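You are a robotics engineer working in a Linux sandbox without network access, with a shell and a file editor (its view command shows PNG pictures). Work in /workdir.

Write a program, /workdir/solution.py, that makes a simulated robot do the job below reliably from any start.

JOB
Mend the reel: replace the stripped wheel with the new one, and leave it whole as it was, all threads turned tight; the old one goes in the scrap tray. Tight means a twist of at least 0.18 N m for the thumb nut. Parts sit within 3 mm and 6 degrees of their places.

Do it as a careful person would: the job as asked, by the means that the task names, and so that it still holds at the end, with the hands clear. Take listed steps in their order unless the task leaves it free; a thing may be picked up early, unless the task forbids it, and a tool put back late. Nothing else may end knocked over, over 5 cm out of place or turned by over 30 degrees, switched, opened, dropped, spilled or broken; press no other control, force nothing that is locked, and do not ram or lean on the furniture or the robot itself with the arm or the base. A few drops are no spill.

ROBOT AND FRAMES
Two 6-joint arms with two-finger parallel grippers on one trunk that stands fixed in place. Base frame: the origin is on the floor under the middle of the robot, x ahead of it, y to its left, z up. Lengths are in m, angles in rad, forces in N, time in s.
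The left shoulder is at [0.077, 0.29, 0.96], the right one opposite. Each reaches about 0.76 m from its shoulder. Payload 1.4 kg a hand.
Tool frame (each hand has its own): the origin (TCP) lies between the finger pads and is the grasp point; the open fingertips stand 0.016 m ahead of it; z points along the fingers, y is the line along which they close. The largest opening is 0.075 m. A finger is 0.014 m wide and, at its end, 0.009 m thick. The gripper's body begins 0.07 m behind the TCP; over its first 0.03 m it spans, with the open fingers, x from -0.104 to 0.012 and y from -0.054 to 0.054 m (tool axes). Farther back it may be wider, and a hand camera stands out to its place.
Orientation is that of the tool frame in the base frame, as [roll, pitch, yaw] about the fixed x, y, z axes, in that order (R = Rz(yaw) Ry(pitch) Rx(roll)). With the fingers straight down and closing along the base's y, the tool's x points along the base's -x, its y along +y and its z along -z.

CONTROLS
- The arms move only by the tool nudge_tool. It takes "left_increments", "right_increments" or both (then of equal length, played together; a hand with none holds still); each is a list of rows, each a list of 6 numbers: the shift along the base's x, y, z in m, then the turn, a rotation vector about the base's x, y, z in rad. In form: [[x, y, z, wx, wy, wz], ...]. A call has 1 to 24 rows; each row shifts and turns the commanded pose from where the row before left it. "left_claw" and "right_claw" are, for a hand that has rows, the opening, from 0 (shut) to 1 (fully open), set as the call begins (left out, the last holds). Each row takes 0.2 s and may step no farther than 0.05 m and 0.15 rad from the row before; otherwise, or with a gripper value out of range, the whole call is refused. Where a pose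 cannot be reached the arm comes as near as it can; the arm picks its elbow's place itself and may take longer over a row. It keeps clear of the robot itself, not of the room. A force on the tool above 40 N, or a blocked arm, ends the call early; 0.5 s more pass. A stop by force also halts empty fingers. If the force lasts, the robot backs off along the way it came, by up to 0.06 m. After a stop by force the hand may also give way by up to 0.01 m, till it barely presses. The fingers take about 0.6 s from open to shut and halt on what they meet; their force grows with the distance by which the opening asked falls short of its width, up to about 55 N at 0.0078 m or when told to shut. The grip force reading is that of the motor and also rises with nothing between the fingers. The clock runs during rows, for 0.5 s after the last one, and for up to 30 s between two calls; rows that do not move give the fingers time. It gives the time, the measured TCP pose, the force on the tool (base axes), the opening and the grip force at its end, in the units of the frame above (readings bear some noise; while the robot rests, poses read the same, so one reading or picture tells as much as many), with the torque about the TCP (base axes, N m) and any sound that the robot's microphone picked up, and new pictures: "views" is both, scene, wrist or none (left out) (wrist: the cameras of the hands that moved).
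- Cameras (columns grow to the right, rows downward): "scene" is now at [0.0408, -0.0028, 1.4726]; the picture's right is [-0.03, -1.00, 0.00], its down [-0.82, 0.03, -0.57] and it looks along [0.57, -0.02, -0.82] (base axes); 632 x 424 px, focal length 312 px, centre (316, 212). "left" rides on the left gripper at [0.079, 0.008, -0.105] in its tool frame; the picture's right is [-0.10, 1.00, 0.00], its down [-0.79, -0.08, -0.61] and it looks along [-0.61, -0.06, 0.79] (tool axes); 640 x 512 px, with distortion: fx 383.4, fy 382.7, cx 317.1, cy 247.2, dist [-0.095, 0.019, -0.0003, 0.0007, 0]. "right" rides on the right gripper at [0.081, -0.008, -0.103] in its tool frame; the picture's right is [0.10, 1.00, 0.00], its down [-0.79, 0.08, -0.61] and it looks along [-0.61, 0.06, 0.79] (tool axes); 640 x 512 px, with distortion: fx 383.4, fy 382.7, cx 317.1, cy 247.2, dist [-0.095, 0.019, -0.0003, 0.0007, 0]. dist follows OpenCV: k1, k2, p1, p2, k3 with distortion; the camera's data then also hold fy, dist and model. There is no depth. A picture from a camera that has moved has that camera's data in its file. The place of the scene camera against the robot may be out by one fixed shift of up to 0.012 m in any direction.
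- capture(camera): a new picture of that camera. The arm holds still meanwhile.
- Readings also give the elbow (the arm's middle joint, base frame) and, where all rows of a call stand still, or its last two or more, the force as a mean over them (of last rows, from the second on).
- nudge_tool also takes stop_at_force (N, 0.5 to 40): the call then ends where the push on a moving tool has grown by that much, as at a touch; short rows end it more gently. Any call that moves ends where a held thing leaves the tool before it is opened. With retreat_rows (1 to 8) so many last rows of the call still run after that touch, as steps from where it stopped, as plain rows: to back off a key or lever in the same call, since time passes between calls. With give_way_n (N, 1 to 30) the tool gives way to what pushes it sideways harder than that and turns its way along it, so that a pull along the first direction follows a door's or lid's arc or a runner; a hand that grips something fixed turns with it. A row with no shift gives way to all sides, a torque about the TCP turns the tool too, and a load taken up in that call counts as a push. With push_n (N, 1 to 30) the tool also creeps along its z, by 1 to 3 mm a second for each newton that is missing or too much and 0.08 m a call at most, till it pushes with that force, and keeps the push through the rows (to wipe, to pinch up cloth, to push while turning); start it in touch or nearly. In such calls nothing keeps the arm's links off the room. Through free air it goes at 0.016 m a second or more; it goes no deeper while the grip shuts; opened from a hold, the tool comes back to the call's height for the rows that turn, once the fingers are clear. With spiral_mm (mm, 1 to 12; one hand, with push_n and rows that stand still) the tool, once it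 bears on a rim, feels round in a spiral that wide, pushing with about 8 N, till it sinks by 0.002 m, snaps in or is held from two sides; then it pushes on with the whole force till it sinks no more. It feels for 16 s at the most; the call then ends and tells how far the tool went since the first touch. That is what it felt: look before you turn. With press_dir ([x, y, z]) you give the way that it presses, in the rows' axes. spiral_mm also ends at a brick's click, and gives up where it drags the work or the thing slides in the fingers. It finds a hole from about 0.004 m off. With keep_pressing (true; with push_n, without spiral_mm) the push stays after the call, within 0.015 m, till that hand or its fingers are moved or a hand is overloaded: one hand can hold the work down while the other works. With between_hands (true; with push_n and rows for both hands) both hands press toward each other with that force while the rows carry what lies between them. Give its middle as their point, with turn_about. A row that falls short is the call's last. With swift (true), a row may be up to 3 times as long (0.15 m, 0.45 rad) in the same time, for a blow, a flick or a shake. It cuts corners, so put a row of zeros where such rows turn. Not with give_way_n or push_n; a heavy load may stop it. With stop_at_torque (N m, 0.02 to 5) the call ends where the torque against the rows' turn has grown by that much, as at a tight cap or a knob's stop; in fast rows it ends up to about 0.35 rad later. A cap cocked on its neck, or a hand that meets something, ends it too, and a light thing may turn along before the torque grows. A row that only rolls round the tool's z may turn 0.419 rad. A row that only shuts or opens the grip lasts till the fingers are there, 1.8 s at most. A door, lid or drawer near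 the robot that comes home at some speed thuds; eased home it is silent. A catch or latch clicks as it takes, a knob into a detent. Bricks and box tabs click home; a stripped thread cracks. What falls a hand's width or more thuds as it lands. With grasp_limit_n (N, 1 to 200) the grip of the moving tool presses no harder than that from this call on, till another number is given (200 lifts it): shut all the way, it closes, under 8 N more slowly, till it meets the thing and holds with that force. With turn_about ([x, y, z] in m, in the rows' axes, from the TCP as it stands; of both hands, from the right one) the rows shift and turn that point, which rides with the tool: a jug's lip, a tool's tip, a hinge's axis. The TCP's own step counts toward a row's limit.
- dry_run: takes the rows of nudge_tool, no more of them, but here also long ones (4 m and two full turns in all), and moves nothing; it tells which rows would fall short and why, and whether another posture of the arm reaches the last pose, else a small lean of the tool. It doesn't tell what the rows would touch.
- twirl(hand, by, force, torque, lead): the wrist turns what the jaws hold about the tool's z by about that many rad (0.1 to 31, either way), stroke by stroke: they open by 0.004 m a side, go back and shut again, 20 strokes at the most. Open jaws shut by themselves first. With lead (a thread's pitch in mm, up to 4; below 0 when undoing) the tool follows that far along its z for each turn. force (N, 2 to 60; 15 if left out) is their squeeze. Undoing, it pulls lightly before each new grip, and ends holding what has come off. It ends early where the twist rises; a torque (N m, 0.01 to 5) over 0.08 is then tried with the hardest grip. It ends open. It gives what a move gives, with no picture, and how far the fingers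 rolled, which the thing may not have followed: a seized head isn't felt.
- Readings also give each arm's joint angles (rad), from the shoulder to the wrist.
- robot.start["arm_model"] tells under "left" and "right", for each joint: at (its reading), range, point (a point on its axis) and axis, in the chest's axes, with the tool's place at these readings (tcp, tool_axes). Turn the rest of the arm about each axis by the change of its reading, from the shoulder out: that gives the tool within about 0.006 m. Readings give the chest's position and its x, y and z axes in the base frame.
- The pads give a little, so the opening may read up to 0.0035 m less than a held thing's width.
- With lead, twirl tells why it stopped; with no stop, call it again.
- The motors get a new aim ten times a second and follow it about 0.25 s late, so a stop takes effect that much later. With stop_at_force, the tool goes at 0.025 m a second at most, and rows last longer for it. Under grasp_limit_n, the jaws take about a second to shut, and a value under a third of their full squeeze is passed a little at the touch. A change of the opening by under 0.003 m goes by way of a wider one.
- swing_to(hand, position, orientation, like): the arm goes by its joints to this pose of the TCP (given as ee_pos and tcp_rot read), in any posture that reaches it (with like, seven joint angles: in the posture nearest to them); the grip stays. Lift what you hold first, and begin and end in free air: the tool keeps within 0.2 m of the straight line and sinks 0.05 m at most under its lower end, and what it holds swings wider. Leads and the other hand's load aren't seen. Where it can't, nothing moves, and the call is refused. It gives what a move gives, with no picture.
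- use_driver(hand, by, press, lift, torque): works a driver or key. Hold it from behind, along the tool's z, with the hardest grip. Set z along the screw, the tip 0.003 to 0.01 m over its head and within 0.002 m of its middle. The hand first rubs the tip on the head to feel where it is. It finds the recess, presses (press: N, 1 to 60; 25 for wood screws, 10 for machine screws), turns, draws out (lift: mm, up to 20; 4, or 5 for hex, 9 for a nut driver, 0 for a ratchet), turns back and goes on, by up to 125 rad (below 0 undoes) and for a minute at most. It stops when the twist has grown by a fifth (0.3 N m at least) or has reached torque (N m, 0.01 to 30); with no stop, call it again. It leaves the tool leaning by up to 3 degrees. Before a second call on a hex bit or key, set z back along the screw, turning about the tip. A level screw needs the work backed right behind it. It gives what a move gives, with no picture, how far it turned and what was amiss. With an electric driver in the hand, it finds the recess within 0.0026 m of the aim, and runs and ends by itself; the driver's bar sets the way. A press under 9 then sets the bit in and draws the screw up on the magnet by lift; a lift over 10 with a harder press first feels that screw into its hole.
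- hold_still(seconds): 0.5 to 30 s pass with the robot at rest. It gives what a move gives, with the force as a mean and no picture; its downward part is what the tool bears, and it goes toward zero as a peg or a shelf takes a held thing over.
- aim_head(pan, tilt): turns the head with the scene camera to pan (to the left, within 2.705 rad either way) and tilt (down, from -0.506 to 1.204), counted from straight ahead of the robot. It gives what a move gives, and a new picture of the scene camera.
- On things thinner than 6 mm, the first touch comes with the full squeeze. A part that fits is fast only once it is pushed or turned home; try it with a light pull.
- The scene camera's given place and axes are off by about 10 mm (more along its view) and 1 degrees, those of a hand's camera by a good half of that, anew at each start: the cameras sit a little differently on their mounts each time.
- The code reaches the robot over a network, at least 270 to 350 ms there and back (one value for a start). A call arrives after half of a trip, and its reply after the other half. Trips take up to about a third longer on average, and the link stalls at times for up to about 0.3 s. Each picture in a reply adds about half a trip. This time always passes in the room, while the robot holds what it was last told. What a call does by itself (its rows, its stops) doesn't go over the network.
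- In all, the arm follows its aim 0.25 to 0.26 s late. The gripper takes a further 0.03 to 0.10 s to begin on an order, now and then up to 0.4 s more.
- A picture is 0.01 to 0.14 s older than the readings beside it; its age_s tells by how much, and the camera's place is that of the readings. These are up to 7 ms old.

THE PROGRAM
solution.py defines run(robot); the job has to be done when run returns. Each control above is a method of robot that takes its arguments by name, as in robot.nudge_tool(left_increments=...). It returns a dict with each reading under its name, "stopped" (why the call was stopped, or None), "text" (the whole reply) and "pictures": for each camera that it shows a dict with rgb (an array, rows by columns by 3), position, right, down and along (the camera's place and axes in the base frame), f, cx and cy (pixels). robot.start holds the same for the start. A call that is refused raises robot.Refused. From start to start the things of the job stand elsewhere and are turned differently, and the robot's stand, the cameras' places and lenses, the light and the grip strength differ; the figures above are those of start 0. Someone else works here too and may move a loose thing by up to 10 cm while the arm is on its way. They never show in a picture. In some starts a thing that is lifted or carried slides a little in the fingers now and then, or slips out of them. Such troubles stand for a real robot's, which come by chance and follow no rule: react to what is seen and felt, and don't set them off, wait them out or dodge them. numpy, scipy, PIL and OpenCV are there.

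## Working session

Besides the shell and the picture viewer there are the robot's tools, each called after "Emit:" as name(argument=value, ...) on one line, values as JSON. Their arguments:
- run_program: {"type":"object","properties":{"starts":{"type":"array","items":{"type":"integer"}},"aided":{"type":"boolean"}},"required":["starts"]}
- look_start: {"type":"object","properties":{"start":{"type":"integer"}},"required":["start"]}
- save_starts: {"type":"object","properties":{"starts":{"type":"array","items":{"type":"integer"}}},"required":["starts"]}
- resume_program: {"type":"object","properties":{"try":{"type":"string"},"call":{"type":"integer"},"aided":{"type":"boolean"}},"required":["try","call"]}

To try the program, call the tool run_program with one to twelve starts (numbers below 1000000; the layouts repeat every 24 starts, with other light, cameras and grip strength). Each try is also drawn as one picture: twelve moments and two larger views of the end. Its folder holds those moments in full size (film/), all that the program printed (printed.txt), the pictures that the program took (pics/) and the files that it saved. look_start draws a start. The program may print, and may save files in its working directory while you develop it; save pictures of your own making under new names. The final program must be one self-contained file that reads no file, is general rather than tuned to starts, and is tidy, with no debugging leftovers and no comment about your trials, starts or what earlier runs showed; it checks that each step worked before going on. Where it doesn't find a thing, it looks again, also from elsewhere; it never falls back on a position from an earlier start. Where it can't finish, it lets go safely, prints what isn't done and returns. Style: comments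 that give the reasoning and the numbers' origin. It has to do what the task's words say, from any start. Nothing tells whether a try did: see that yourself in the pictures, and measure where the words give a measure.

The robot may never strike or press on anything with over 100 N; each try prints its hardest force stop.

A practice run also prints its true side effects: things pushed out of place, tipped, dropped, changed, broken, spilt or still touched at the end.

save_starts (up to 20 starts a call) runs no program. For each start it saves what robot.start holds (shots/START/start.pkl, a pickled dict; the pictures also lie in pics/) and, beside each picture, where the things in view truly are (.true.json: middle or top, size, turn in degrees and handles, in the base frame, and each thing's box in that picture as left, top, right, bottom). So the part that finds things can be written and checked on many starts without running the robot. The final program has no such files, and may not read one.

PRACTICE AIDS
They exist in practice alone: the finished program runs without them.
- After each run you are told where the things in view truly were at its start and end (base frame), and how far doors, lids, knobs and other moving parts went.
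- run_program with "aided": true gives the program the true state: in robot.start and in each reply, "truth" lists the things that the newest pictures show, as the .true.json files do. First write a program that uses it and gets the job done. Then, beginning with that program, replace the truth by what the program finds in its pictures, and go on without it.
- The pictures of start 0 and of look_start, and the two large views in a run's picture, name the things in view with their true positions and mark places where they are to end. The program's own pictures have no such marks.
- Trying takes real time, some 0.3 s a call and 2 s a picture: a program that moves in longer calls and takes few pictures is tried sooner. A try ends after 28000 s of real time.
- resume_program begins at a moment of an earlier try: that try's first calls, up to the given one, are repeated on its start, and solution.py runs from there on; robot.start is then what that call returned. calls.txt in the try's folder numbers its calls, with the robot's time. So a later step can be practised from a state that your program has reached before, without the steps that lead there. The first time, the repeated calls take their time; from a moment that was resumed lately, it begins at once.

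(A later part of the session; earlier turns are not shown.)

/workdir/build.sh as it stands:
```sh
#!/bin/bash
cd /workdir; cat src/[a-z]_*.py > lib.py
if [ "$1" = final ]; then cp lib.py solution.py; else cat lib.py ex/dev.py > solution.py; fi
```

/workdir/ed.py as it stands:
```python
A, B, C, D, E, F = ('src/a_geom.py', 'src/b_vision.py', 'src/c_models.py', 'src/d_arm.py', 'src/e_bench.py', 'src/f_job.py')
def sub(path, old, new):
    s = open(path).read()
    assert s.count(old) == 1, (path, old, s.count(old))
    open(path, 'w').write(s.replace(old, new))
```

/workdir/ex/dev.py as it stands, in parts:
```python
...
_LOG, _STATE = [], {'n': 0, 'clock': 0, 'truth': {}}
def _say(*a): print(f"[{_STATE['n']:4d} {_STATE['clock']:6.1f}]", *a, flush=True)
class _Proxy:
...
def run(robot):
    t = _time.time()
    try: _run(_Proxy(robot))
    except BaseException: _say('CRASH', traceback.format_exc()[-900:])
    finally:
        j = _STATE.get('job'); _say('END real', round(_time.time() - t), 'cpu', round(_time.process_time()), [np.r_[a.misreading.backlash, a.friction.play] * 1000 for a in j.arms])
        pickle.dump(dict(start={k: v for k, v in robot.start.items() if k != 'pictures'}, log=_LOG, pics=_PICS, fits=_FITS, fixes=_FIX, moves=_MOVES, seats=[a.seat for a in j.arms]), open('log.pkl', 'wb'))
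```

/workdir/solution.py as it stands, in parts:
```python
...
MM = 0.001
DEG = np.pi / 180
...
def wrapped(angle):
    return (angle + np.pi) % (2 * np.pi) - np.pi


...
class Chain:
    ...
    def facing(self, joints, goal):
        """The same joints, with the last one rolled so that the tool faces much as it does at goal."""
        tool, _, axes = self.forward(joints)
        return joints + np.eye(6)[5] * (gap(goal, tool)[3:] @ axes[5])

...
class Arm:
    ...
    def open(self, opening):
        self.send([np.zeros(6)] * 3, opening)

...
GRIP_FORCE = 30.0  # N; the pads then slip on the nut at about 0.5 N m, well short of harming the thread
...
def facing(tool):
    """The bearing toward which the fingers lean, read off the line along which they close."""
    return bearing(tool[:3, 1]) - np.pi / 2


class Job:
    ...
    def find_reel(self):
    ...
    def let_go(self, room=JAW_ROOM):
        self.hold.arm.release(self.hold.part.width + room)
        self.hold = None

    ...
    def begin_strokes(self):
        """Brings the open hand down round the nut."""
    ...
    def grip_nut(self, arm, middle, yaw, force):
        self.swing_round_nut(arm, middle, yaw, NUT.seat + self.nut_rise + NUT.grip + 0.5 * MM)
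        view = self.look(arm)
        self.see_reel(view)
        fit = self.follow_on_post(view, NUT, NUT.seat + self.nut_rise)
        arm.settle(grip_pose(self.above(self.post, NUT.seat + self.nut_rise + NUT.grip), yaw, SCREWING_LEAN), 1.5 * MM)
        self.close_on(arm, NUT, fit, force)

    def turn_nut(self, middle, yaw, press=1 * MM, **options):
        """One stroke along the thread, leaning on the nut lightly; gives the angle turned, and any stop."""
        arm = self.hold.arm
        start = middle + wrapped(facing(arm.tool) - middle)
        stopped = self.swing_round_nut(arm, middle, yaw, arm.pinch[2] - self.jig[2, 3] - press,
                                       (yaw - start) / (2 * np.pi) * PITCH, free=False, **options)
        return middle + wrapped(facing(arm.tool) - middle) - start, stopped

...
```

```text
[ 376  926.0]       mv r 23 by[-1.58  5.25 -1.6 ] err[-0.54 -5.18  0.76] [ -0.52   0.1  102.44] w25.8 tw-0.05 contact
[ 376  926.0]   turn_nut -> (-1.290, stopped in row 10 (right hand): the torque grew by the amount asked; the commanded pose is now the measured one)
[ 376  926.0] turn_nut 0.378 0.543 0
[ 377  928.1]       mv r  2 by[-0.58  1.66 -0.02] err[0.41 0.04 0.34] [-0.3  -0.11  1.77] w25.8 tw0.26 contact
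[ 377  928.1]   turn_nut -> (-0.056, None)
[ 377  928.1] turn_nut 0.378 0.486 0
[ 378  929.7]       mv r  2 by[-0.47  0.08 -0.02] err[ 0.35 -0.45  0.45] [-0.23 -0.03  2.52] w25.8 tw0.26 contact
[ 378  929.7]   turn_nut -> (-0.043, None)
[ 378  929.7] turn_nut 0.378 0.443 0
[ 379  931.2]       mv r  2 by[-0.4   0.54 -0.02] err[ 0.33 -0.66 -0.35] [-0.14 -0.21  2.28] w25.7 tw0.35 contact
[ 379  931.2]   turn_nut -> (-0.047, None)
[ 379  931.2] turn_nut 0.378 0.395 0
[ 380  932.9]       mv r  2 by[-0.38  0.77 -0.01] err[ 0.46 -0.26 -0.02] [-0.28 -0.12  2.71] w25.7 tw0.34 contact
[ 380  932.9]   turn_nut -> (-0.040, None)
[ 380  932.9] turn_nut 0.378 0.356 0
[ 381  934.4]       mv r  2 by[-0.49  0.35 -0.02] err[ 0.33 -0.58 -0.01] [-0.18 -0.17  2.91] w25.7 tw0.42 contact
[ 381  934.4]   turn_nut -> (-0.037, None)
[ 381  934.4] leave_post
[ 384  939.4]       mv r  5 by[ 0.    0.   14.76] err[-1.31 -0.1  -1.  ] [-0.04  0.41  0.18] w44.1 tw-0.01 
[ 385  941.6]       mv r  5 by[ 1.31  0.1  15.75] err[ 0.26  0.45 -0.14] [0.02 0.14 0.23] w44.1 tw0.01 
[ 386  941.6]     plate ok  n88 sh0.97 st0.2 d[ 0.01 -0.02 -0.06] r[-0.08 -0.03 -0.03] prior[1.51 1.51 1.51] sd[0.37 0.41 0.18]
[ 386  941.6]     fit lid            ok  n80 sh0.82 st0.6 at[ 0.5   1.45 38.98] tilt[0.01 0.  ] d[ 0.46 -0.65 -0.02]  T[ 390. -168.  790.] y-88 t0
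[ 386  941.6]     fit thumb nut      ok  n49 sh0.80 st0.7 at[ 0.46  1.49 60.97] tilt[ 0.01 -1.25] d[-0.04  0.04 -1.09]  T[ 390. -169.  809.] y98 t0
[ 387  946.6]       mv r 14 by[-136.77 -211.72  126.62] err[ 1.04  0.52 -0.19] [ 0.24 -0.27  0.23] w44.1 tw-0.04 
[ 387  946.6] END real 939 cpu 62 [array([ 2.72,  1.  ,  0.16,  0.36,  0.49,  0.38,  4.57, 13.59,  7.77,  5.56,  4.02,  4.  ]), array([ 0.2 ,  0.  ,  0.  ,  0.  ,  0.06,  0.02,  3.98, 10.92,  8.14,  3.69,  3.79,  4.01])]

start 14: the program ran to its end; ended at 966 s after 393 calls; force stops 0; side effects: none; picture: runs/021_start14/film.png
truly, at the start (base frame, m): reel case middle [0.501, -0.07, 0.785], turned -90.0 degrees; new wheel middle [0.526, -0.205, 0.752], turned 30.0 degrees; reel lid middle [0.49, -0.07, 0.79], turned -90.0 degrees; thumb nut middle [0.49, -0.07, 0.809], turned -90.0 degrees; scrap tray top [0.6, 0.12, 0.744], turned -90.0 degrees; scrap tray middle [0.6, 0.12, 0.755], turned -90.0 degrees
truly, at the end (base frame, m): reel case middle [0.501, -0.069, 0.785], turned -92.0 degrees; reel lid middle [0.49, -0.068, 0.79], turned -88.0 degrees; thumb nut middle [0.49, -0.069, 0.809], turned 92.0 degrees; stripped wheel middle [0.6, 0.121, 0.756], turned -68.0 degrees; scrap tray top [0.6, 0.12, 0.744], turned -90.0 degrees
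41.6]       mv r  2 by[ 0.14  0.83 -0.02] err[-0.34 -0.79  0.05] [-0.25 -0.06  1.8 ] w26.5 tw0.28 contact
[ 380  941.6]   turn_nut -> (-0.056, None)
[ 380  941.6] turn_nut 0.505 0.601 0
[ 381  943.1]       mv r  2 by[ 0.26  0.9  -0.02] err[ 0.2  -0.59  0.23] [-0.23 -0.07  1.29] w26.5 tw0.22 contact
[ 381  943.1]   turn_nut -> (-0.065, None)
[ 381  943.1] turn_nut 0.505 0.536 0
[ 382  945.1]       mv r  2 by[-0.29  0.72 -0.02] err[ 0.15 -0.55  0.64] [-0.18 -0.03  0.98] w26.3 tw0.19 contact
[ 382  945.1]   turn_nut -> (-0.070, None)
[ 382  945.1] turn_nut 0.505 0.466 0
[ 383  946.6]       mv r  2 by[-0.23  0.7  -0.02] err[ 0.54 -0.53 -0.23] [-0.13 -0.07  1.88] w25.8 tw0.27 contact
[ 383  946.6]   turn_nut -> (-0.054, None)
[ 383  946.6] turn_nut 0.505 0.411 0
[ 384  948.1]       mv r  2 by[-0.6   0.65 -0.02] err[ 0.17 -0.05 -0.19] [-0.24 -0.14  1.98] w25.8 tw0.28 contact
[ 384  948.1]   turn_nut -> (-0.053, None)
[ 384  948.1] turn_nut 0.505 0.359 0
[ 385  949.7]       mv r  2 by[-0.22  0.17 -0.02] err[ 0.61 -0.15  0.49] [-0.2  -0.12  2.09] w25.7 tw0.33 contact
[ 385  949.7]   turn_nut -> (-0.051, None)
[ 385  949.7] turn_nut 0.505 0.308 0
[ 386  951.2]       mv r  2 by[-0.65  0.27 -0.02] err[ 0.48 -0.1  -0.04] [-0.12 -0.09  2.19] w25.7 tw0.30 contact
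[ 386  951.2]   turn_nut -> (-0.049, None)
[ 386  951.2] turn_nut 0.505 0.259 0
[ 387  952.8]       mv r  2 by[-0.51  0.22 -0.02] err[ 0.5  -0.47 -0.26] [-0.13 -0.08  2.43] w25.7 tw0.40 contact
[ 387  952.8]   turn_nut -> (-0.045, None)
[ 387  952.8] leave_post
[ 390  957.5]       mv r  5 by[ 0.    0.   14.94] err[-1.05 -0.55 -2.43] [-0.16  0.3   0.01] w43.7 tw-0.02 
[ 391  959.9]       mv r  6 by[ 1.05  0.55 17.38] err[ 0.23  0.55 -1.03] [-0.05  0.22  0.05] w43.7 tw-0.02 
[ 392  959.9]     plate ok  n77 sh0.87 st0.4 d[-0.1   0.3   0.12] r[ 0.14 -0.1   0.01] prior[1.54 1.54 1.53] sd[0.4  0.42 0.18]
[ 392  959.9]     fit lid            ok  n79 sh0.81 st0.3 at[ 0.3   1.8  38.99] tilt[0.01 0.  ] d[ 0.35 -0.07 -0.01]  T[490. -68. 790.] y-88 t0
[ 392  959.9]     fit thumb nut      ok  n63 sh0.83 st0.8 at[ 0.29  1.72 61.35] tilt[ 0.36 -1.89] d[-0.01 -0.08 -0.68]  T[490. -69. 809.] y92 t0
[ 393  965.9]       mv r 19 by[-222.22 -311.73  145.69] err[ 0.18 -0.55  3.41] [-0.26 -0.84 -0.01] w43.7 tw-0.03 
[ 393  965.9] END real 959 cpu 67 [array([ 2.9 ,  0.6 ,  0.04,  0.  ,  1.04,  0.48,  4.69, 12.84,  7.55,  4.  ,  7.19,  5.22]), array([ 2.56,  0.88,  0.2 ,  0.08,  0.27,  0.8 ,  3.96, 13.69,  7.19,  6.23,  4.77,  5.6 ])]
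```

```bash
cd /workdir; for d in runs/021_start*; do echo "== $d"; grep -E "Trouble|held up|WIDE|NO " $d/printed.txt | cut -c1-150 | head -12; done; grep -n -B12 -A8 "held thing left" runs/021_start9/printed.txt | cut -c1-200 | head -60
```

```text
== runs/021_start0
== runs/021_start1
== runs/021_start10
[ 220  531.5]     fit stripped wheel NO  n38 sh0.44 st1.4 at[-0.61 -2.62 87.  ] tilt[0.39 0.7 ] d[ 0.48 -0.24  0.26]  T[ 489. -122.  840.] y-87 t1
[ 220  531.5]     fit stripped wheel ok  n52 sh0.60 st0.7 at[-0.51 -2.11 86.84] tilt[ 0.28 -0.23] d[0.58 0.27 0.11] WIDE T[ 489. -122.  840.] y-87 t1
[ 251  597.2]     fit new wheel      NO  n17 sh0.19 st1.8 at[ 0.24 -0.23 87.05] tilt[-0.34 -0.09] d[-0.66  0.   -0.6 ]  T[ 491. -120.  829.] y167 t1
[ 251  597.2]     fit new wheel      ok  n79 sh0.77 st3.3 at[ 0.53 -0.28 76.55] tilt[0.46 0.08] d[ -0.37  -0.05 -11.09] WIDE T[ 491. -120.  829.] y167
== runs/021_start12
[ 201  500.5]     fit new wheel      ok  n74 sh0.85 st0.6 at[ 2.43  0.34 86.85] tilt[ 0.35 -0.42] d[-0.21 -0.19 -0.12] WIDE T[493. -69. 839.] y105 t1
== runs/021_start13
== runs/021_start14
[ 186  471.2]     plate NO  n19 sh0.90 st0.4 d[ 0.01 -0.08 -0.08] r[-0.02 -0.12  0.15] prior[1.64 1.58 1.59] sd[1.3  0.96 1.18]
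[ 225  550.4]     fit lid            NO  n5 sh0.03 st3.3 at[-40.33 154.51   0.1 ] tilt[-0.04 -0.31] d[19.66 17.92  0.1 ]  T[443. 163. 751.] y-66 t0
Trouble: the lid is not where it was.
== runs/021_start2
[ 269  632.7]     fit thumb nut      NO  n12 sh0.16 st4.4 at[ 34.63 151.98   0.08] tilt[-0.03  0.06] d[26.09 23.28  0.08]  T[484. 244. 747.] y136 t0
Trouble: the thumb nut is not where it was.
== runs/021_start3
== runs/021_start4
[ 171  428.9]     fit stripped wheel ok  n63 sh0.65 st1.3 at[ 93.42 180.11  48.01] tilt[-15.96  -8.88] d[ 0.71  0.21 -4.01] WIDE T[578.   7. 799.] y-7
== runs/021_start6
[ 182  458.6]     fit stripped wheel NO  n50 sh0.57 st2.0 at[108.81 190.72  46.76] tilt[-0.12  0.35] d[0.38 0.04 0.91]  T[600. 119. 801.] y-66 t0
[ 182  458.6]     fit stripped wheel NO  n30 sh0.35 st2.7 at[106.58 191.34  50.23] tilt[22.58 -7.2 ] d[-1.86  0.66  4.38] WIDE T[600. 119. 801.] y-66 
[ 240  577.0]     fit lid            NO  n7 sh0.05 st2.8 at[ -47.04 -218.41    0.2 ] tilt[-0.47  0.1 ] d[ 17.09 -13.64   0.2 ]  T[ 430. -365.  751.] y
Trouble: the lid is not where it was.
== runs/021_start8
[ 163  419.9]     fit stripped wheel NO  n38 sh0.44 st0.7 at[ 97.16 179.72  47.33] tilt[-1.34 -0.84] d[ 0.26 -0.06  0.21]  T[486.   6. 797.] y-73 t1
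[ 163  419.9]     fit stripped wheel ok  n56 sh0.64 st0.6 at[ 97.05 179.76  47.46] tilt[-1.38 -1.05] d[ 0.15 -0.02  0.34] WIDE T[486.   6. 797.] y-73 
[ 176  450.3]     fit new wheel      NO  n13 sh0.10 st3.9 at[ -91.53 -145.97   -0.02] tilt[-0.18  0.07] d[-19.49 -23.71  -0.02]  T[ 317. -345.  752.] 
Trouble: the new wheel is not where it was.
== runs/021_start9
Trouble: the thumb nut has slipped out of the fingers.
Trouble: the thumb nut has slipped out of the fingers.
Trouble: the thumb nut has slipped out of the fingers.
Trouble: the thumb nut has slipped out of the fingers.
Trouble: the thumb nut has slipped out of the fingers.
Trouble: the thumb nut has slipped out of the fingers.
Trouble: the thumb nut has slipped out of the fingers.
    raise Trouble(f"the {part.name} has slipped out of the fingers")
<run_path>.Trouble: the thumb nut has slipped out of the fingers
152-[ 106  307.0] lower [498. -75. 850.]
153-[ 107  309.6]       mv r  3 by[ 0.  0. -4.] err[ 0.07  0.05 -2.56] [-0.2   0.34 -0.07] w25.7 tw-0.01 contact
154-[ 108  311.4]       mv r  3 by[-0.07 -0.05 -3.5 ] err[0.54 0.54 4.02] [-0.11  0.18 -0.15] w25.7 tw0.03 contact
155-[ 109  313.1]       mv r  3 by[-0.54 -0.54 -5.5 ] err[0.2  0.25 4.68] [-0.15  0.24 -0.14] w25.7 tw0.01 contact
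156-[ 109  313.1]   lower -> -0.002
157-[ 111  316.6] grip_nut right 0.484 -1.052 30.000
158-[ 112  322.3]       mv r 22 by[-2.62  5.65 -4.08] err[ 0.37 -0.23  0.81] [0.01 0.01 0.03] w43.8 tw0.03 
159-[ 113  322.3]     plate ok  n66 sh0.89 st0.2 d[-0.09 -0.13  0.01] r[0.03 0.08 0.07] prior[1.52 1.51 1.51] sd[0.37 0.3  0.18]
160-[ 113  322.3]     fit lid            ok  n92 sh0.86 st0.9 at[-0.29 -1.49 38.99] tilt[ 0.01 -0.02] d[-0.78 -1.28 -0.01]  T[490. -71. 790.] y-88 t0
161-[ 113  322.3]     fit thumb nut      ok  n65 sh0.86 st0.6 at[-0.25 -1.45 69.42] tilt[-0.34  0.67] d[ 0.04  0.05 -0.24]  T[490. -71. 817.] y35 t0
162-[ 114  324.9]       mv r  3 by[-1.19 -1.12 -1.58] err[ 0.9  -0.17  1.6 ] [ 0.08 -0.19 -0.21] w43.8 tw-0.02 
163-[ 115  327.4] turn_nut 0.484 2.020
164:[ 116  331.4]   !! nudge_tool stopped in row 15 (right hand): the held thing left the tool; the commanded pose is now the measured one []
165-Trouble: the thumb nut has slipped out of the fingers.
166-[ 116  331.4] TRUTH {'reel case': ([500.0, -72.0, 787.0], 3), 'new wheel': ([395.0, -55.0, 752.0], 0), 'reel lid': ([488.0, -72.0, 792.0], 3), 'thumb nut': ([488.0, -73.0, 819.0], 3), 'scrap tray'
167-[ 117  331.4] TRUTH {'reel case': ([500.0, -72.0, 787.0], 2), 'new wheel': ([395.0, -55.0, 752.0], 0), 'reel lid': ([489.0, -72.0, 792.0], 2), 'thumb nut': ([488.0, -73.0, 818.0], 2), 'scrap tray'
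168-[ 117  331.4] back_off
169-[ 120  336.6]       mv r  4 by[ 0.    0.   11.32] err[-3.65 -2.06 -1.91] [-0.71  1.1  -0.02] w43.7 tw0.06 
170-[ 120  336.6] track_down
171-[ 120  336.6] come_over_post right 0.482 0.262 0.075
172-[ 121  338.8]       mv r  5 by[-6.44 -4.77  2.06] err[-3.8  -2.8  -3.15] [-0.52  0.84 -0.14] w43.7 tw0.04 
--
188-[ 128  356.0]   come_over_post -> View
189-[ 128  356.0]     fit thumb nut      ok  n64 sh0.84 st1.4 at[-0.35 -1.55 69.69] tilt[ 0.11 -0.27] d[ 0.07 -0.06  3.94]  T[490. -71. 817.] y32 t0
190-[ 129  358.9]       mv r  4 by[ -0.3    2.21 -21.78] err[2.32 0.75 2.84] [ 0.23 -0.39 -0.17] w44.5 tw-0.01 
191-[ 130  358.9]     plate ok  n78 sh0.91 st0.3 d[-0.12  0.4  -0.07] r[ 0.08 -0.03  0.05] prior[1.52 1.52 1.51] sd[0.27 0.32 0.18]
192-[ 130  358.9]   begin_strokes -> (right, 0.482, 1.536)
193-[ 130  358.9] grip_nut right 0.482 -1.054 30.000
194-[ 131  363.3]       mv r 12 by[-1.42  2.75 -4.34] err[-0.32  1.11 -0.71] [-0.01  0.29  0.06] w44.5 tw0.02 
195-[ 132  363.3]     plate ok  n69 sh0.90 st0.3 d[ 0.12 -0.31  0.16] r[-0.    0.   -0.02] prior[1.52 1.51 1.51] sd[0.31 0.26 0.18]
196-[ 132  363.3]     fit lid            ok  n96 sh0.91 st0.3 at[-0.51 -1.88 38.99] tilt[-0.01 -0.01] d[-0.09 -0.39 -0.01]  T[489. -71. 790.] y-89 t0
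197-[ 132  363.3]     fit thumb nut      ok  n68 sh0.89 st1.3 at[-0.27 -1.7  69.5 ] tilt[0.41 0.41] d[ 0.23  0.18 -0.19]  T[490. -71. 817.] y32 t0
198-[ 133  365.9]       mv r  3 by[ 0.29 -1.62  0.05] err[ 0.42  1.14 -0.16] [-0.06  0.11 -0.03] w44.5 tw0.02 
199-[ 134  368.5] turn_nut 0.482 2.018
200:[ 135  372.6]   !! nudge_tool stopped in row 16 (right hand): the held thing left the tool; the commanded pose is now the measured one []
201-Trouble: the thumb nut has slipped out of the fingers.
202-[ 135  372.6] TRUTH {'reel case': ([500.0, -71.0, 785.0], 0), 'new wheel': ([395.0, -55.0, 752.0], 0), 'reel lid': ([489.0, -71.0, 790.0], 0), 'thumb nut': ([490.0, -71.0, 817.0], 0), 'scrap tray'
203-[ 136  372.6] TRUTH {'reel case': ([500.0, -71.0, 785.0], 0), 'new wheel': ([395.0, -55.0, 752.0], 0), 'reel lid': ([489.0, -71.0, 790.0], 0), 'thumb nut': ([490.0, -71.0, 817.0], 0), 'scrap tray'
204-[ 136  372.6] back_off
205-[ 139  378.1]       mv r  4 by[0.   0.   8.64] err[-5.22 -2.87 -3.38] [-0.73  1.28 -0.04] w43.7 tw0.05 
206-[ 140  380.2]       mv r  5 by[ 5.22  2.87 12.02] err[ 0.78 -0.5  -0.37] [-0.31  0.02 -0.13] w43.7 tw0.02 
207-[ 140  380.2] track_down
208-[ 140  380.2] come_over_post right 0.481 0.262 0.075
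--
224-[ 148  400.4]     fit lid            ok  n90 sh0.85 st0.3 at[-0.52 -1.46 38.99] tilt[0.01 0.  ] d[ 0.19  0.11 -0.01]  T[489. -71. 790.] y-89 t0
225-[ 148  400.4]   come_over_post -> View
226-[ 148  400.4]     fit thumb nut      ok  n65 sh0.86 st1.3 at[-0.52 -1.41 69.59] tilt[-0.25  0.49] d[0.   0.05 3.84]  T[490. -71. 817.] y34 t0
227-[ 149  403.2]       mv r  4 by[  2.01   0.56 -21.08] err[2.6  1.64 2.38] [ 0.13 -0.19  0.15] w43.7 tw-0.06 
228-[ 150  403.2]     plate ok  n78 sh0.91 st0.2 d[-0.06 -0.19 -0.19] r[-0.    0.02  0.01] prior[1.51 1.52 1.51] sd[0.27 0.32 0.17]
229-[ 150  403.2]   begin_strokes -> (right, 0.482, 1.536)
230-[ 150  403.2] grip_nut right 0.482 -1.054 30.000
231-[ 151  407.8]       mv r 12 by[-1.65  1.55 -3.95] err[ 0.04  0.68 -0.69] [0.19 0.12 0.12] w43.7 tw0.05 
232-[ 152  407.8]     plate ok  n68 sh0.89 st0.2 d[-0.08  0.05 -0.12] r[-0.07 -0.04  0.02] prior[1.52 1.51 1.51] sd[0.34 0.27 0.18]
233-[ 152  407.8]     fit lid            ok  n101 sh0.93 st0.5 at[-0.7  -1.5  38.98] tilt[-0.   -0.02] d[-0.18 -0.04 -0.02]  T[489. -71. 790.] y-89 t0
234-[ 152  407.8]     fit thumb nut      ok  n68 sh0.89 st1.0 at[-0.54 -1.36 69.23] tilt[0.14 0.92] d[ 0.16  0.13 -0.36]  T[490. -71. 817.] y34 t0
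235-[ 153  411.4] turn_nut 0.482 2.018
236:[ 154  415.7]   !! nudge_tool stopped in row 17 (right hand): the held thing left the tool; the commanded pose is now the measured one []
237-Trouble: the thumb nut has slipped out of the fingers.
238-[ 154  415.7] TRUTH {'reel case': ([501.0, -72.0, 787.0], 3), 'new wheel': ([395.0, -55.0, 752.0], 0), 'reel lid': ([490.0, -73.0, 792.0], 3), 'thumb nut': ([490.0, -74.0, 819.0], 3), 'scrap tray'
239-[ 155  415.7] TRUTH {'reel case': ([501.0, -72.0, 786.0], 2), 'new wheel': ([395.0, -55.0, 752.0], 0), 'reel lid': ([490.0, -73.0, 792.0], 2), 'thumb nut': ([489.0, -73.0, 818.0], 2), 'scrap tray'
```

```bash
cd /workdir && sed -n 1,156p runs/021_start9/printed.txt | grep -E "thumb nut|turn_nut|grip_nut|lower|contact|fit lid" | cut -c1-165 | tail -52
```

```text
[  60  169.3] turn_nut 0.484 2.020
[  61  175.1]       mv r 23 by[ 3.05 -5.11 -0.39] err[ 2.   -1.71  1.6 ] [-0.48  0.27 -0.58] w26.2 tw-0.10 contact
[  61  175.1]   turn_nut -> (3.063, None)
[  63  178.9] grip_nut right 0.484 -1.052 30.000
[  65  184.8]     fit lid            ok  n95 sh0.95 st0.8 at[ 0.01 -0.14 38.97] tilt[ 0.01 -0.01] d[ 0.29  0.53 -0.03]  T[490. -70. 790.] y-88 t0
[  65  184.8]     fit thumb nut      ok  n69 sh0.91 st0.9 at[-0.2  -0.26 66.48] tilt[-0.6   0.38] d[-0.21 -0.12  0.6 ]  T[490. -71. 814.] y58 t0
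[  66  188.1] turn_nut 0.484 2.020
[  67  193.9]       mv r 23 by[ 2.98 -3.89 -0.39] err[ 1.43 -0.92  1.38] [-0.33  0.12 -0.45] w26.6 tw-0.09 contact
[  67  193.9]   turn_nut -> (3.066, None)
[  69  197.5] grip_nut right 0.484 -1.052 30.000
[  71  203.3]     fit lid            ok  n89 sh0.89 st0.6 at[ 0.15 -1.03 38.99] tilt[ 0.01 -0.01] d[ 0.14 -0.89 -0.01]  T[490. -71. 790.] y-88 t0
[  71  203.3]     fit thumb nut      ok  n70 sh0.92 st0.8 at[-0.05 -1.14 66.86] tilt[-0.75  0.32] d[-0.2  -0.11  0.37]  T[490. -71. 814.] y-126 t0
[  72  206.5] turn_nut 0.484 2.020
[  73  212.3]       mv r 23 by[ 2.51 -5.34 -0.39] err[ 1.87 -0.8   1.74] [-0.38  0.23 -0.5 ] w26.1 tw-0.06 contact
[  73  212.3]   turn_nut -> (3.064, None)
[  75  215.5] grip_nut right 0.484 -1.052 30.000
[  77  221.4]     fit lid            ok  n92 sh0.87 st0.5 at[ 0.24 -0.29 38.98] tilt[ 0.   -0.01] d[ 0.08  0.74 -0.02]  T[490. -70. 790.] y-90 t0
[  77  221.4]     fit thumb nut      ok  n68 sh0.89 st0.6 at[ 0.16 -0.3  67.36] tilt[-1.02  0.43] d[-0.07 -0.01  0.5 ]  T[490. -70. 815.] y49 t0
[  78  224.6] turn_nut 0.484 2.020
[  80  231.7]       mv r 23 by[ 2.1  -4.8  -0.39] err[ 1.16 -1.34  1.61] [-0.46  0.49 -0.33] w25.9 tw-0.04 contact
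[  80  231.7]   turn_nut -> (3.067, None)
[  82  235.3] grip_nut right 0.484 -1.052 30.000
[  84  241.1]     fit lid            ok  n89 sh0.84 st0.3 at[-0.24 -0.45 38.99] tilt[ 0.   -0.02] d[-0.47 -0.16 -0.01]  T[490. -70. 790.] y-89 t0
[  84  241.1]     fit thumb nut      ok  n65 sh0.86 st0.4 at[-0.26 -0.46 68.2 ] tilt[-0.77  0.54] d[-0.02 -0.02  0.83]  T[490. -71. 816.] y-136 t0
[  85  244.4] turn_nut 0.484 2.020
[  86  250.2]       mv r 23 by[ 2.21 -4.79 -0.38] err[ 1.37 -1.74  1.53] [-0.41  0.35 -0.53] w26.0 tw-0.05 contact
[  86  250.2]   turn_nut -> (3.069, None)
[  88  253.8] grip_nut right 0.484 -1.052 30.000
[  90  259.7]     fit lid            ok  n91 sh0.88 st0.5 at[ 0.37 -0.58 38.99] tilt[ 0.01 -0.02] d[ 0.61 -0.13 -0.01]  T[490. -70. 790.] y-88 t0
[  90  259.7]     fit thumb nut      ok  n65 sh0.86 st0.9 at[ 0.17 -0.68 68.7 ] tilt[-1.19  0.42] d[-0.2  -0.11  0.5 ]  T[490. -71. 816.] y39 t0
[  91  263.0] turn_nut 0.484 2.020
[  92  268.8]       mv r 23 by[ 2.59 -4.34 -0.38] err[ 1.71 -0.92  1.5 ] [-0.3   0.36 -0.39] w26.1 tw-0.08 contact
[  92  268.8]   turn_nut -> (3.067, None)
[  94  272.0] grip_nut right 0.484 -1.052 30.000
[  96  277.8]     fit lid            ok  n95 sh0.91 st0.5 at[ 0.41 -0.82 38.98] tilt[ 0.01 -0.02] d[ 0.04 -0.25 -0.02]  T[490. -71. 790.] y-88 t0
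[  96  277.8]     fit thumb nut      ok  n68 sh0.89 st0.8 at[ 0.23 -0.94 69.35] tilt[-1.16  0.11] d[-0.18 -0.11  0.66]  T[490. -71. 817.] y-145 t0
[  97  281.1] turn_nut 0.484 2.020
[  98  286.9]       mv r 23 by[ 1.33 -5.2  -0.38] err[ 1.51 -0.82  0.72] [-0.25  0.31 -0.  ] w26.4 tw-0.04 contact
[  98  286.9]   turn_nut -> (3.076, None)
[ 100  290.2] grip_nut right 0.484 -1.052 30.000
[ 102  296.0]     fit lid            ok  n100 sh0.89 st0.4 at[ 0.5  -0.21 38.98] tilt[ 0.   -0.01] d[ 0.09  0.61 -0.02]  T[490. -70. 790.] y-89 t0
[ 102  296.0]     fit thumb nut      ok  n65 sh0.86 st0.7 at[ 0.58 -0.15 69.66] tilt[-0.7   0.37] d[0.08 0.06 0.31]  T[491. -70. 817.] y31 t0
[ 103  299.3] turn_nut 0.484 2.020
[ 104  305.3]       mv r 23 by[ 2.01 -3.19 -0.38] err[-0.1  -2.53  0.7 ] [-0.37  0.75 -2.93] w25.7 tw-0.55 contact
[ 104  305.3]   turn_nut -> (3.019, None)
[ 105  307.0]       mv r  3 by[0. 0. 5.] err[ 0.74 -0.7   5.83] [-0.01  0.2  -0.54] w25.7 tw-0.07 contact
[ 106  307.0]     fit lid            ok  n87 sh0.93 st4.7 at[-0.41 -0.63 48.81] tilt[ 0.46 -0.4 ] d[-0.91 -0.41  9.81]  T[490. -71. 801.] y-88 t0
[ 106  307.0] lower [498. -75. 850.]
[ 107  309.6]       mv r  3 by[ 0.  0. -4.] err[ 0.07  0.05 -2.56] [-0.2   0.34 -0.07] w25.7 tw-0.01 contact
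[ 108  311.4]       mv r  3 by[-0.07 -0.05 -3.5 ] err[0.54 0.54 4.02] [-0.11  0.18 -0.15] w25.7 tw0.03 contact
[ 109  313.1]       mv r  3 by[-0.54 -0.54 -5.5 ] err[0.2  0.25 4.68] [-0.15  0.24 -0.14] w25.7 tw0.01 contact
[ 109  313.1]   lower -> -0.002
```

```bash
cd /workdir && for d in runs/021_start*; do echo "== $d $(grep -c 'turn_nut ' $d/printed.txt)"; awk '/unscrew/{f=1} /park/{if(f) exit} f' $d/printed.txt | grep -E "fit thumb nut|lower ->" | tail -5 | sed -E 's/.*(at\[[^]]*\]).*(T\[.*)/\1 \2/' | tr '\n' '|' | cut -c1-260; echo; done
```

```text
== runs/021_start0 122
at[-0.23 -1.91 68.64] T[490.  29. 817.] y-164 t0|at[-0.16 -1.47 69.34] T[490.  28. 817.] y-64 t0|at[ 0.03 -1.72 69.2 ] T[490.  28. 817.] y37 t0|at[ 0.01 -1.78 69.33] T[490.  28. 817.] y139 t0|at[ 0.18 -1.26 92.82] T[489.  29. 841.] y-120 t1|

== runs/021_start1 64
at[-0.1  -2.04 68.39] T[490. -71. 816.] y-136 t0|at[-0.47 -1.24 68.74] T[490. -71. 816.] y23 t0|at[-0.66 -1.21 69.26] T[490. -71. 817.] y-178 t0|at[-0.5  -1.15 69.68] T[490. -71. 817.] y-18 t0|at[-0.5  -2.47 91.52] T[489. -72. 839.] y142 t0|

== runs/021_start10 66
[ 135  354.3]   lower -> 0.003|at[ 0.36 -1.93 69.24] T[ 490. -121.  817.] y-162 t0|[ 147  380.0]   lower -> 0.003|at[-0.11 -1.75 69.32] T[ 490. -121.  817.] y14 t0|at[-1.26 -1.91 89.48] T[ 489. -122.  837.] y-172 t1|

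== runs/021_start12 64
at[-0.9  -1.02 68.37] T[490. -71. 816.] y-134 t0|at[-0.32 -1.6  68.59] T[490. -71. 816.] y41 t0|at[-0.4 -1.6 68.8] T[490. -71. 817.] y-144 t0|at[-0.39 -1.38 69.18] T[489. -71. 817.] y33 t0|at[-0.33 -0.45 92.27] T[490. -71. 840.] y-151 t1|

== runs/021_start13 64
at[ 0.7  -1.02 67.89] T[ 390. -171.  816.] y-132 t0|at[ 0.41 -1.28 68.47] T[ 390. -171.  816.] y44 t0|at[-0.09 -1.53 68.97] T[ 390. -171.  817.] y-142 t0|at[ 0.44 -1.06 69.34] T[ 391. -171.  817.] y35 t0|at[-0.39 -1.16 91.72] T[ 390. -171.  839.] y-149 t1|

== runs/021_start14 72
at[ 0.05 -0.84 68.47] T[490. -71. 816.] y-136 t0|at[-0.33 -0.78 69.1 ] T[490. -71. 816.] y40 t0|at[ 0.4  -1.22 69.29] T[490. -71. 817.] y-144 t0|at[ 1.58 -0.6  69.48] T[491. -70. 817.] y32 t0|at[ 3.58  0.12 89.91] T[493. -70. 837.] y-152 t0|

== runs/021_start2 74
at[-0.54 -1.79 67.75] T[490.  29. 816.] y-134 t0|at[-0.52 -1.66 68.3 ] T[490.  29. 816.] y42 t0|at[ 0.1  -1.65 69.22] T[490.  29. 817.] y-143 t0|at[-0.26 -1.9  69.52] T[490.  28. 817.] y33 t0|at[ 0.09 -2.36 91.64] T[490.  27. 840.] y-151 t1|

== runs/021_start3 76
[ 108  303.5]   lower -> 0.003|at[-0.88 -0.77 69.4 ] T[ 489. -121.  817.] y-153 t0|[ 120  330.1]   lower -> 0.003|at[-0.87 -1.04 69.9 ] T[ 490. -121.  817.] y23 t0|at[-0.39 -2.11 90.48] T[ 489. -122.  838.] y-164 t0|

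== runs/021_start4 60
at[ 0.03 -1.18 67.91] T[ 490. -171.  816.] y-133 t0|at[-0.28 -1.14 68.46] T[ 490. -171.  816.] y43 t0|at[-0.35 -1.06 69.12] T[ 490. -171.  817.] y-142 t0|at[-0.8  -0.85 69.15] T[ 489. -170.  817.] y34 t0|at[-1.31  0.5  89.95] T[ 489. -170.  838.] y-150 t1|

== runs/021_start6 68
at[-0.56 -1.42 69.49] T[490. -71. 817.] y-176 t0|at[-0.21 -1.46 69.83] T[490. -72. 817.] y-16 t0|[ 110  302.2]   lower -> 0.004|at[-0.42 -1.46 69.55] T[490. -72. 817.] y143 t0|at[-0.41 -1.2  92.02] T[489. -71. 839.] y-56 t0|

== runs/021_start8 60
at[-0.14 -1.67 67.97] T[ 390. -171.  816.] y-133 t0|at[-0.19 -1.77 68.51] T[ 390. -171.  816.] y43 t0|at[-0.45 -1.81 69.07] T[ 390. -171.  817.] y-142 t0|at[-0.38 -1.93 69.45] T[ 390. -172.  817.] y34 t0|at[-1.91 -2.1  91.53] T[ 388. -172.  839.] y-150 t1|

== runs/021_start9 35
at[-0.11 -1.35 69.37] T[490. -71. 817.] y33 t0|at[-0.26 -1.54 69.36] T[490. -71. 817.] y33 t0|at[-0.17 -1.53 69.49] T[490. -71. 817.] y33 t0|at[ 0.05 -1.64 69.58] T[490. -71. 817.] y33 t0|at[-0.19 -1.82 69.  ] T[490. -71. 817.] y33 t0|
```

```bash
cd /workdir && for s in 10 3 6 0 1; do echo "== $s"; awk '/unscrew/{f=1} /park/{if(f) exit} f' runs/021_start$s/printed.txt | grep -E "fit thumb nut|fit lid|contact" | tail -22 | grep -v "fit lid.* 3[89]\.[0-9]* *\] tilt" | sed -E 's/ +/ /g; s/n[0-9]+ sh[0-9.]+ st[0-9.]+ //; s/ d\[[^]]*\]//' | cut -c1-130; done
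```

```text
== 10
[ 128 337.4] fit thumb nut ok at[-0.33 -2.02 69.39] tilt[0.15 0.07] T[ 490. -122. 817.] y21 t0
[ 130 346.7] mv r 23 by[ 1.72 -5.03 -0.39] err[ 0.2 0.25 -0.14] [ 0.36 0.16 -0.45] w26.4 tw-0.06 contact
[ 131 348.3] mv r 3 by[0. 0. 5.] err[-0.2 -0.05 -3.06] [-0.02 0.06 -0.07] w26.4 tw-0.03 contact
[ 133 350.9] mv r 3 by[ 0. 0. -4.] err[0.37 0.26 1.86] [ 0.08 -0.19 0. ] w26.4 tw0.04 contact
[ 134 352.6] mv r 3 by[-0.37 -0.26 -3.5 ] err[0.38 0.26 3.42] [ 0.08 -0.19 0.01] w26.4 tw-0.02 contact
[ 135 354.3] mv r 3 by[-0.38 -0.26 -5.5 ] err[0.5 0.3 5.52] [ 0.11 -0.25 -0.01] w26.4 tw0.01 contact
[ 139 362.6] fit thumb nut ok at[ 0.36 -1.93 69.24] tilt[0.4 0.31] T[ 490. -121. 817.] y-162 t0
[ 142 372.5] mv r 23 by[ 0.83 -5.08 -0.39] err[-0.37 0.42 0.17] [ 0.23 -0.18 -0.06] w26.2 tw0.00 contact
[ 143 374.2] mv r 3 by[0. 0. 5.] err[-0.18 0.03 -3.31] [ 0.01 -0.03 -0.03] w26.2 tw-0.02 contact
[ 145 376.7] mv r 3 by[ 0. 0. -4.] err[0.12 0.38 1.95] [ 0.1 -0.25 -0.03] w26.2 tw0.05 contact
[ 146 378.4] mv r 3 by[-0.12 -0.38 -3.5 ] err[0.19 0.47 3.43] [ 0.23 -0.25 -0.02] w26.2 tw0.02 contact
[ 147 380.0] mv r 3 by[-0.19 -0.47 -5.5 ] err[0.14 0.13 5.29] [ 0.24 -0.52 -0.1 ] w26.2 tw0.02 contact
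[ 152 389.7] fit thumb nut ok at[-0.11 -1.75 69.32] tilt[0.43 0.51] T[ 490. -121. 817.] y14 t0
[ 154 398.8] mv r 23 by[ 1.88 -5.26 -0.39] err[ 0.23 -0.25 0.06] [ 0.11 0.18 -0.05] w25.5 tw-0.01 contact
[ 155 400.4] mv r 3 by[0. 0. 5.] err[0.32 0.18 0.75] [-0.1 0.19 -0.09] w25.5 tw0.00 contact
[ 160 406.5] fit thumb nut ok at[-1.26 -1.91 89.48] tilt[ 1.13 -0.16] T[ 489. -122. 837.] y-172 t1
== 3
[ 100 284.8] fit thumb nut ok at[ 0.13 -1.07 69.58] tilt[0.24 1.78] T[ 490. -121. 817.] y30 t0
[ 103 295.9] mv r 23 by[ 2.99 -4.3 -0.39] err[ 0.2 -1.2 -0.29] [ 0.14 -0.08 -0.11] w26.3 tw-0.04 contact
[ 104 297.6] mv r 3 by[0. 0. 5.] err[-0.53 -0.26 -4.07] [-0.04 0.09 0.01] w26.3 tw-0.02 contact
[ 106 300.1] mv r 3 by[ 0. 0. -4.] err[0.13 0.13 1.92] [ 0.03 -0.08 -0.07] w26.3 tw0.00 contact
[ 107 301.8] mv r 3 by[-0.13 -0.13 -3.5 ] err[0.18 0.13 3.53] [ 0.06 -0.25 -0.08] w26.3 tw0.02 contact
[ 108 303.5] mv r 3 by[-0.18 -0.13 -5.5 ] err[0.02 0.11 5.14] [ 0.08 -0.29 -0.09] w26.3 tw0.02 contact
[ 112 312.1] fit thumb nut ok at[-0.88 -0.77 69.4 ] tilt[-0.06 1.54] T[ 489. -121. 817.] y-153 t0
[ 115 322.4] mv r 23 by[ 0.95 -4.25 -0.38] err[ 0.48 -0.03 -0.19] [ 0.11 -0.19 -0.27] w26.7 tw0.00 contact
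[ 116 324.1] mv r 3 by[0. 0. 5.] err[-0.24 -0.13 -3.64] [-0.07 0.08 -0.05] w26.7 tw0.01 contact
[ 118 326.7] mv r 3 by[ 0. 0. -4.] err[0.43 0.22 2.05] [ 0.09 -0.16 -0. ] w26.7 tw0.02 contact
[ 119 328.4] mv r 3 by[-0.43 -0.22 -3.5 ] err[0.44 0.19 3.49] [ 0.18 -0.38 -0.04] w26.7 tw-0.04 contact
[ 120 330.1] mv r 3 by[-0.44 -0.19 -5.5 ] err[0.28 0.09 5.23] [ 0.18 -0.42 0.02] w26.7 tw0.02 contact
[ 124 338.8] fit thumb nut ok at[-0.87 -1.04 69.9 ] tilt[0.04 1.28] T[ 490. -121. 817.] y23 t0
[ 126 347.9] mv r 23 by[ 2.11 -4.57 -0.39] err[ 1. -0.69 0.17] [-0. -0.35 -0.25] w26.1 tw-0.04 contact
[ 127 349.6] mv r 3 by[0. 0. 5.] err[ 0.52 -0.03 -1.95] [ 0.02 -0.02 -0.02] w26.1 tw-0.04 contact
[ 132 356.3] fit thumb nut ok at[-0.39 -2.11 90.48] tilt[ 0.23 -0.98] T[ 489. -122. 838.] y-164 t0
== 6
[ 86 237.1] fit thumb nut ok at[-0.64 -1.47 68.36] tilt[0.27 1.07] T[490. -71. 816.] y-136 t0
[ 88 245.8] mv r 21 by[ 2.14 -4.12 -0.43] err[ 0.95 -0.24 1.01] [ 0.42 -0.05 -0.57] w26.6 tw-0.10 contact
[ 92 253.7] fit thumb nut ok at[-0.43 -1.54 68.91] tilt[-0. 1.17] T[490. -71. 816.] y24 t0
[ 94 262.5] mv r 21 by[ 1.97 -4.35 -0.43] err[ 0.94 -0.05 1.17] [ 0.45 -0.11 -0.46] w25.9 tw-0.07 contact
[ 98 270.6] fit thumb nut ok at[-0.56 -1.42 69.49] tilt[-0.08 1.39] T[490. -71. 817.] y-176 t0
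[ 100 279.5] mv r 21 by[ 1.37 -4.59 -0.44] err[ 1.15 -0.26 1.18] [ 0.21 -0.33 -0.23] w26.2 tw-0.03 contact
[ 104 287.6] fit thumb nut ok at[-0.21 -1.46 69.83] tilt[-0.5 0.84] T[490. -72. 817.] y-16 t0
[ 106 296.4] mv r 21 by[ 2.64 -3.83 -0.44] err[ 0.21 -1.04 0.48] [ 0.26 -0.5 -0.2 ] w26.4 tw-0.03 contact
[ 107 298.0] mv r 3 by[0. 0. 5.] err[ 0.02 -0.23 -4.39] [ 0.04 -0.08 -0.1 ] w26.4 tw0.01 contact
[ 109 300.5] mv r 3 by[ 0. 0. -4.] err[-0.38 -0.23 3.2 ] [ 0.11 -0.3 -0.13] w26.4 tw0.01 contact
[ 110 302.2] mv r 3 by[ 0.38 0.23 -5.5 ] err[-0.06 0.02 5.65] [ 0.28 -0.48 -0.07] w26.4 tw-0.02 contact
[ 114 310.5] fit thumb nut ok at[-0.42 -1.46 69.55] tilt[-1.18 0.24] T[490. -72. 817.] y143 t0
[ 117 321.0] mv r 21 by[ 2.91 -4.44 -0.45] err[-0.15 -0.26 0.23] [ 0.03 -0.18 0.07] w25.9 tw-0.01 contact
[ 118 322.7] mv r 3 by[0. 0. 5.] err[ 0.29 0.01 -1.41] [-0. -0. -0.01] w25.9 tw-0.03 contact
[ 123 329.1] fit thumb nut ok at[-0.41 -1.2 92.02] tilt[ 0.22 -0.83] T[489. -71. 839.] y-56 t0
== 0
[ 135 310.3] fit thumb nut ok at[-0.19 -2.07 68.02] tilt[0.2 0.25] T[490. 29. 816.] y-3 t0
[ 137 317.5] mv l 13 by[-1.97 -3.29 -0.65] err[1.25 1.05 1.12] [ 0.06 -0.28 -0.56] w26.4 tw-0.10 contact
[ 141 324.2] fit thumb nut ok at[-0.34 -1.66 68.2 ] tilt[0.79 0.38] T[490. 29. 816.] y97 t0
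[ 143 331.5] mv l 13 by[-2.15 -3.43 -0.65] err[1.27 0.74 1.06] [ 0.3 0.04 -0.38] w26.6 tw-0.08 contact
[ 147 338.1] fit thumb nut ok at[-0.23 -1.91 68.64] tilt[0.49 0.24] T[490. 29. 817.] y-164 t0
[ 149 345.4] mv l 13 by[-2.68 -3.23 -0.65] err[1.41 0.92 0.94] [ 0.06 -0.27 -0.23] w25.9 tw-0.03 contact
[ 153 351.7] fit thumb nut ok at[-0.16 -1.47 69.34] tilt[-0.22 0.06] T[490. 28. 817.] y-64 t0
[ 155 359.2] mv l 13 by[-2.25 -2.63 -0.65] err[0.62 0.3 0.66] [ 0.01 -0.1 -0.45] w26.2 tw-0.03 contact
[ 159 365.8] fit thumb nut ok at[ 0.03 -1.72 69.2 ] tilt[-0.36 -0.01] T[490. 28. 817.] y37 t0
[ 161 373.1] mv l 13 by[-2.76 -3.61 -0.65] err[0.56 0.85 0.47] [-0.1 -0.49 -0.38] w26.5 tw-0.07 contact
[ 165 379.7] fit thumb nut ok at[ 0.01 -1.78 69.33] tilt[-0.87 -0. ] T[490. 28. 817.] y139 t0
[ 167 387.0] mv l 13 by[-2.51 -3.5 -0.66] err[0.51 0.59 0.32] [ 0.13 -0.17 -0.23] w25.9 tw-0.03 contact
[ 168 388.6] mv l 3 by[0. 0. 5.] err[-0.02 0.15 0.1 ] [ 0.01 0.04 -0.06] w25.9 tw-0.03 contact
[ 173 395.0] fit thumb nut ok at[ 0.18 -1.26 92.82] tilt[-0.03 -0.38] T[489. 29. 841.] y-120 t1
== 1
[ 77 206.2] fit thumb nut ok at[-0.5 -1.55 67.12] tilt[-0.01 1.37] T[490. -71. 814.] y-95 t0
[ 79 215.1] mv r 21 by[ 1.13 -3.86 -0.44] err[0.07 1.26 1.42] [ 0.58 -0.27 -0.12] w25.8 tw-0.06 contact
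[ 83 223.2] fit thumb nut ok at[-0.5 -1.47 67.61] tilt[0.09 1.5 ] T[490. -71. 815.] y64 t0
[ 85 231.9] mv r 21 by[ 1.33 -3.99 -0.44] err[0.48 1.4 1.33] [ 0.57 -0.07 -0.67] w26.2 tw-0.08 contact
[ 89 240.1] fit thumb nut ok at[-0.1 -2.04 68.39] tilt[-0.01 1.57] T[490. -71. 816.] y-136 t0
[ 91 248.7] mv r 21 by[ 2.37 -5.43 -0.45] err[-0.05 1.29 1.3 ] [ 0.51 -0.37 -0.65] w26.4 tw-0.09 contact
[ 95 256.8] fit thumb nut ok at[-0.47 -1.24 68.74] tilt[0.25 1.46] T[490. -71. 816.] y23 t0
[ 97 265.6] mv r 21 by[ 1.87 -4.6 -0.45] err[0.11 0.31 1.33] [ 0.31 -0.4 -0.68] w25.8 tw-0.07 contact
[ 101 273.7] fit thumb nut ok at[-0.66 -1.21 69.26] tilt[0.16 1.65] T[490. -71. 817.] y-178 t0
[ 103 282.3] mv r 21 by[ 2.56 -4.89 -0.45] err[ 0.75 -0.26 0.98] [ 0.51 -0.48 -0.31] w26.1 tw-0.07 contact
[ 107 290.2] fit thumb nut ok at[-0.5 -1.15 69.68] tilt[0.47 1.9 ] T[490. -71. 817.] y-18 t0
[ 109 298.9] mv r 21 by[ 2.2 -4.95 -0.44] err[1.36 0.11 0.4 ] [ 0.38 -0.35 -0.34] w26.2 tw-0.01 contact
[ 110 300.6] mv r 3 by[0. 0. 5.] err[-0.24 -0.66 -2.09] [-0.08 0.2 -0.02] w26.2 tw0.01 contact
[ 115 306.8] fit thumb nut ok at[-0.5 -2.47 91.52] tilt[ 0.47 -1.09] T[489. -72. 839.] y142 t0
```

```bash
cd /workdir && python - <<'EOF'
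from ed import *
sub('ex/dev.py', '''def _say(*a): print(f"[{_STATE['n']:4d} {_STATE['clock']:6.1f}]", *a, flush=True)''',
'''import builtins as _b
_OUT = []
def _say(*a):
    if not _OUT: _OUT.append(open('log.txt', 'w'))
    _b.print(f"[{_STATE['n']:4d} {_STATE['clock']:6.1f}]", *a, file=_OUT[0], flush=True)
def print(*a): _say('PRINT', *a); _b.print(f"[{_STATE['n']}]", *a, flush=True)''')
sub('ex/dev.py', "except BaseException: _say('CRASH', traceback.format_exc()[-900:])", "except BaseException: print('CRASH', traceback.format_exc()[-500:])")
EOF
cat > ex/jam.py <<'EOF'

def _mend(self):
    self.find_reel()
    arm, middle, half = self.begin_strokes()
    for _ in range(13):
        self.grip_nut(arm, middle, middle - half, GRIP_FORCE)
        self.turn_nut(middle, middle + half)
        self.let_go()
    def state(tag):
        self.robot.capture(camera=arm.side); t = _STATE['truth']
        print(tag, 'tw', round(arm.twist, 2), 'nut', t['thumb nut']['centre'], round(t['thumb nut']['yaw']), 'lid z', t['reel lid']['centre'][2])
    def by(deg, press=1 * MM, **k):
        self.turn_nut(middle, middle + wrapped(facing(arm.tool) - middle) + deg * DEG, press, **k)
    for cw in (0, 2, 4, 8, 15, 30, 60):
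        self.grip_nut(arm, middle, middle, GRIP_FORCE); state(f'-- gripped, then in by {cw}')
        if cw: by(-cw); state('  in')
        by(cw + 25, stop_at_torque=0.2); by(5, 0); state('  out')
        if arm.twist < -0.2:
            by(-20); state('  JAM in 20'); by(40, stop_at_torque=0.2); by(5, 0); state('  out')
        if arm.twist < -0.2:
            by(-75); state('  JAM in 75'); by(95, stop_at_torque=0.2); by(5, 0); state('  out')
        self.let_go()
Job.mend = _mend
EOF
sh build.sh; cat ex/jam.py >> solution.py
```

```text
(no output)
```

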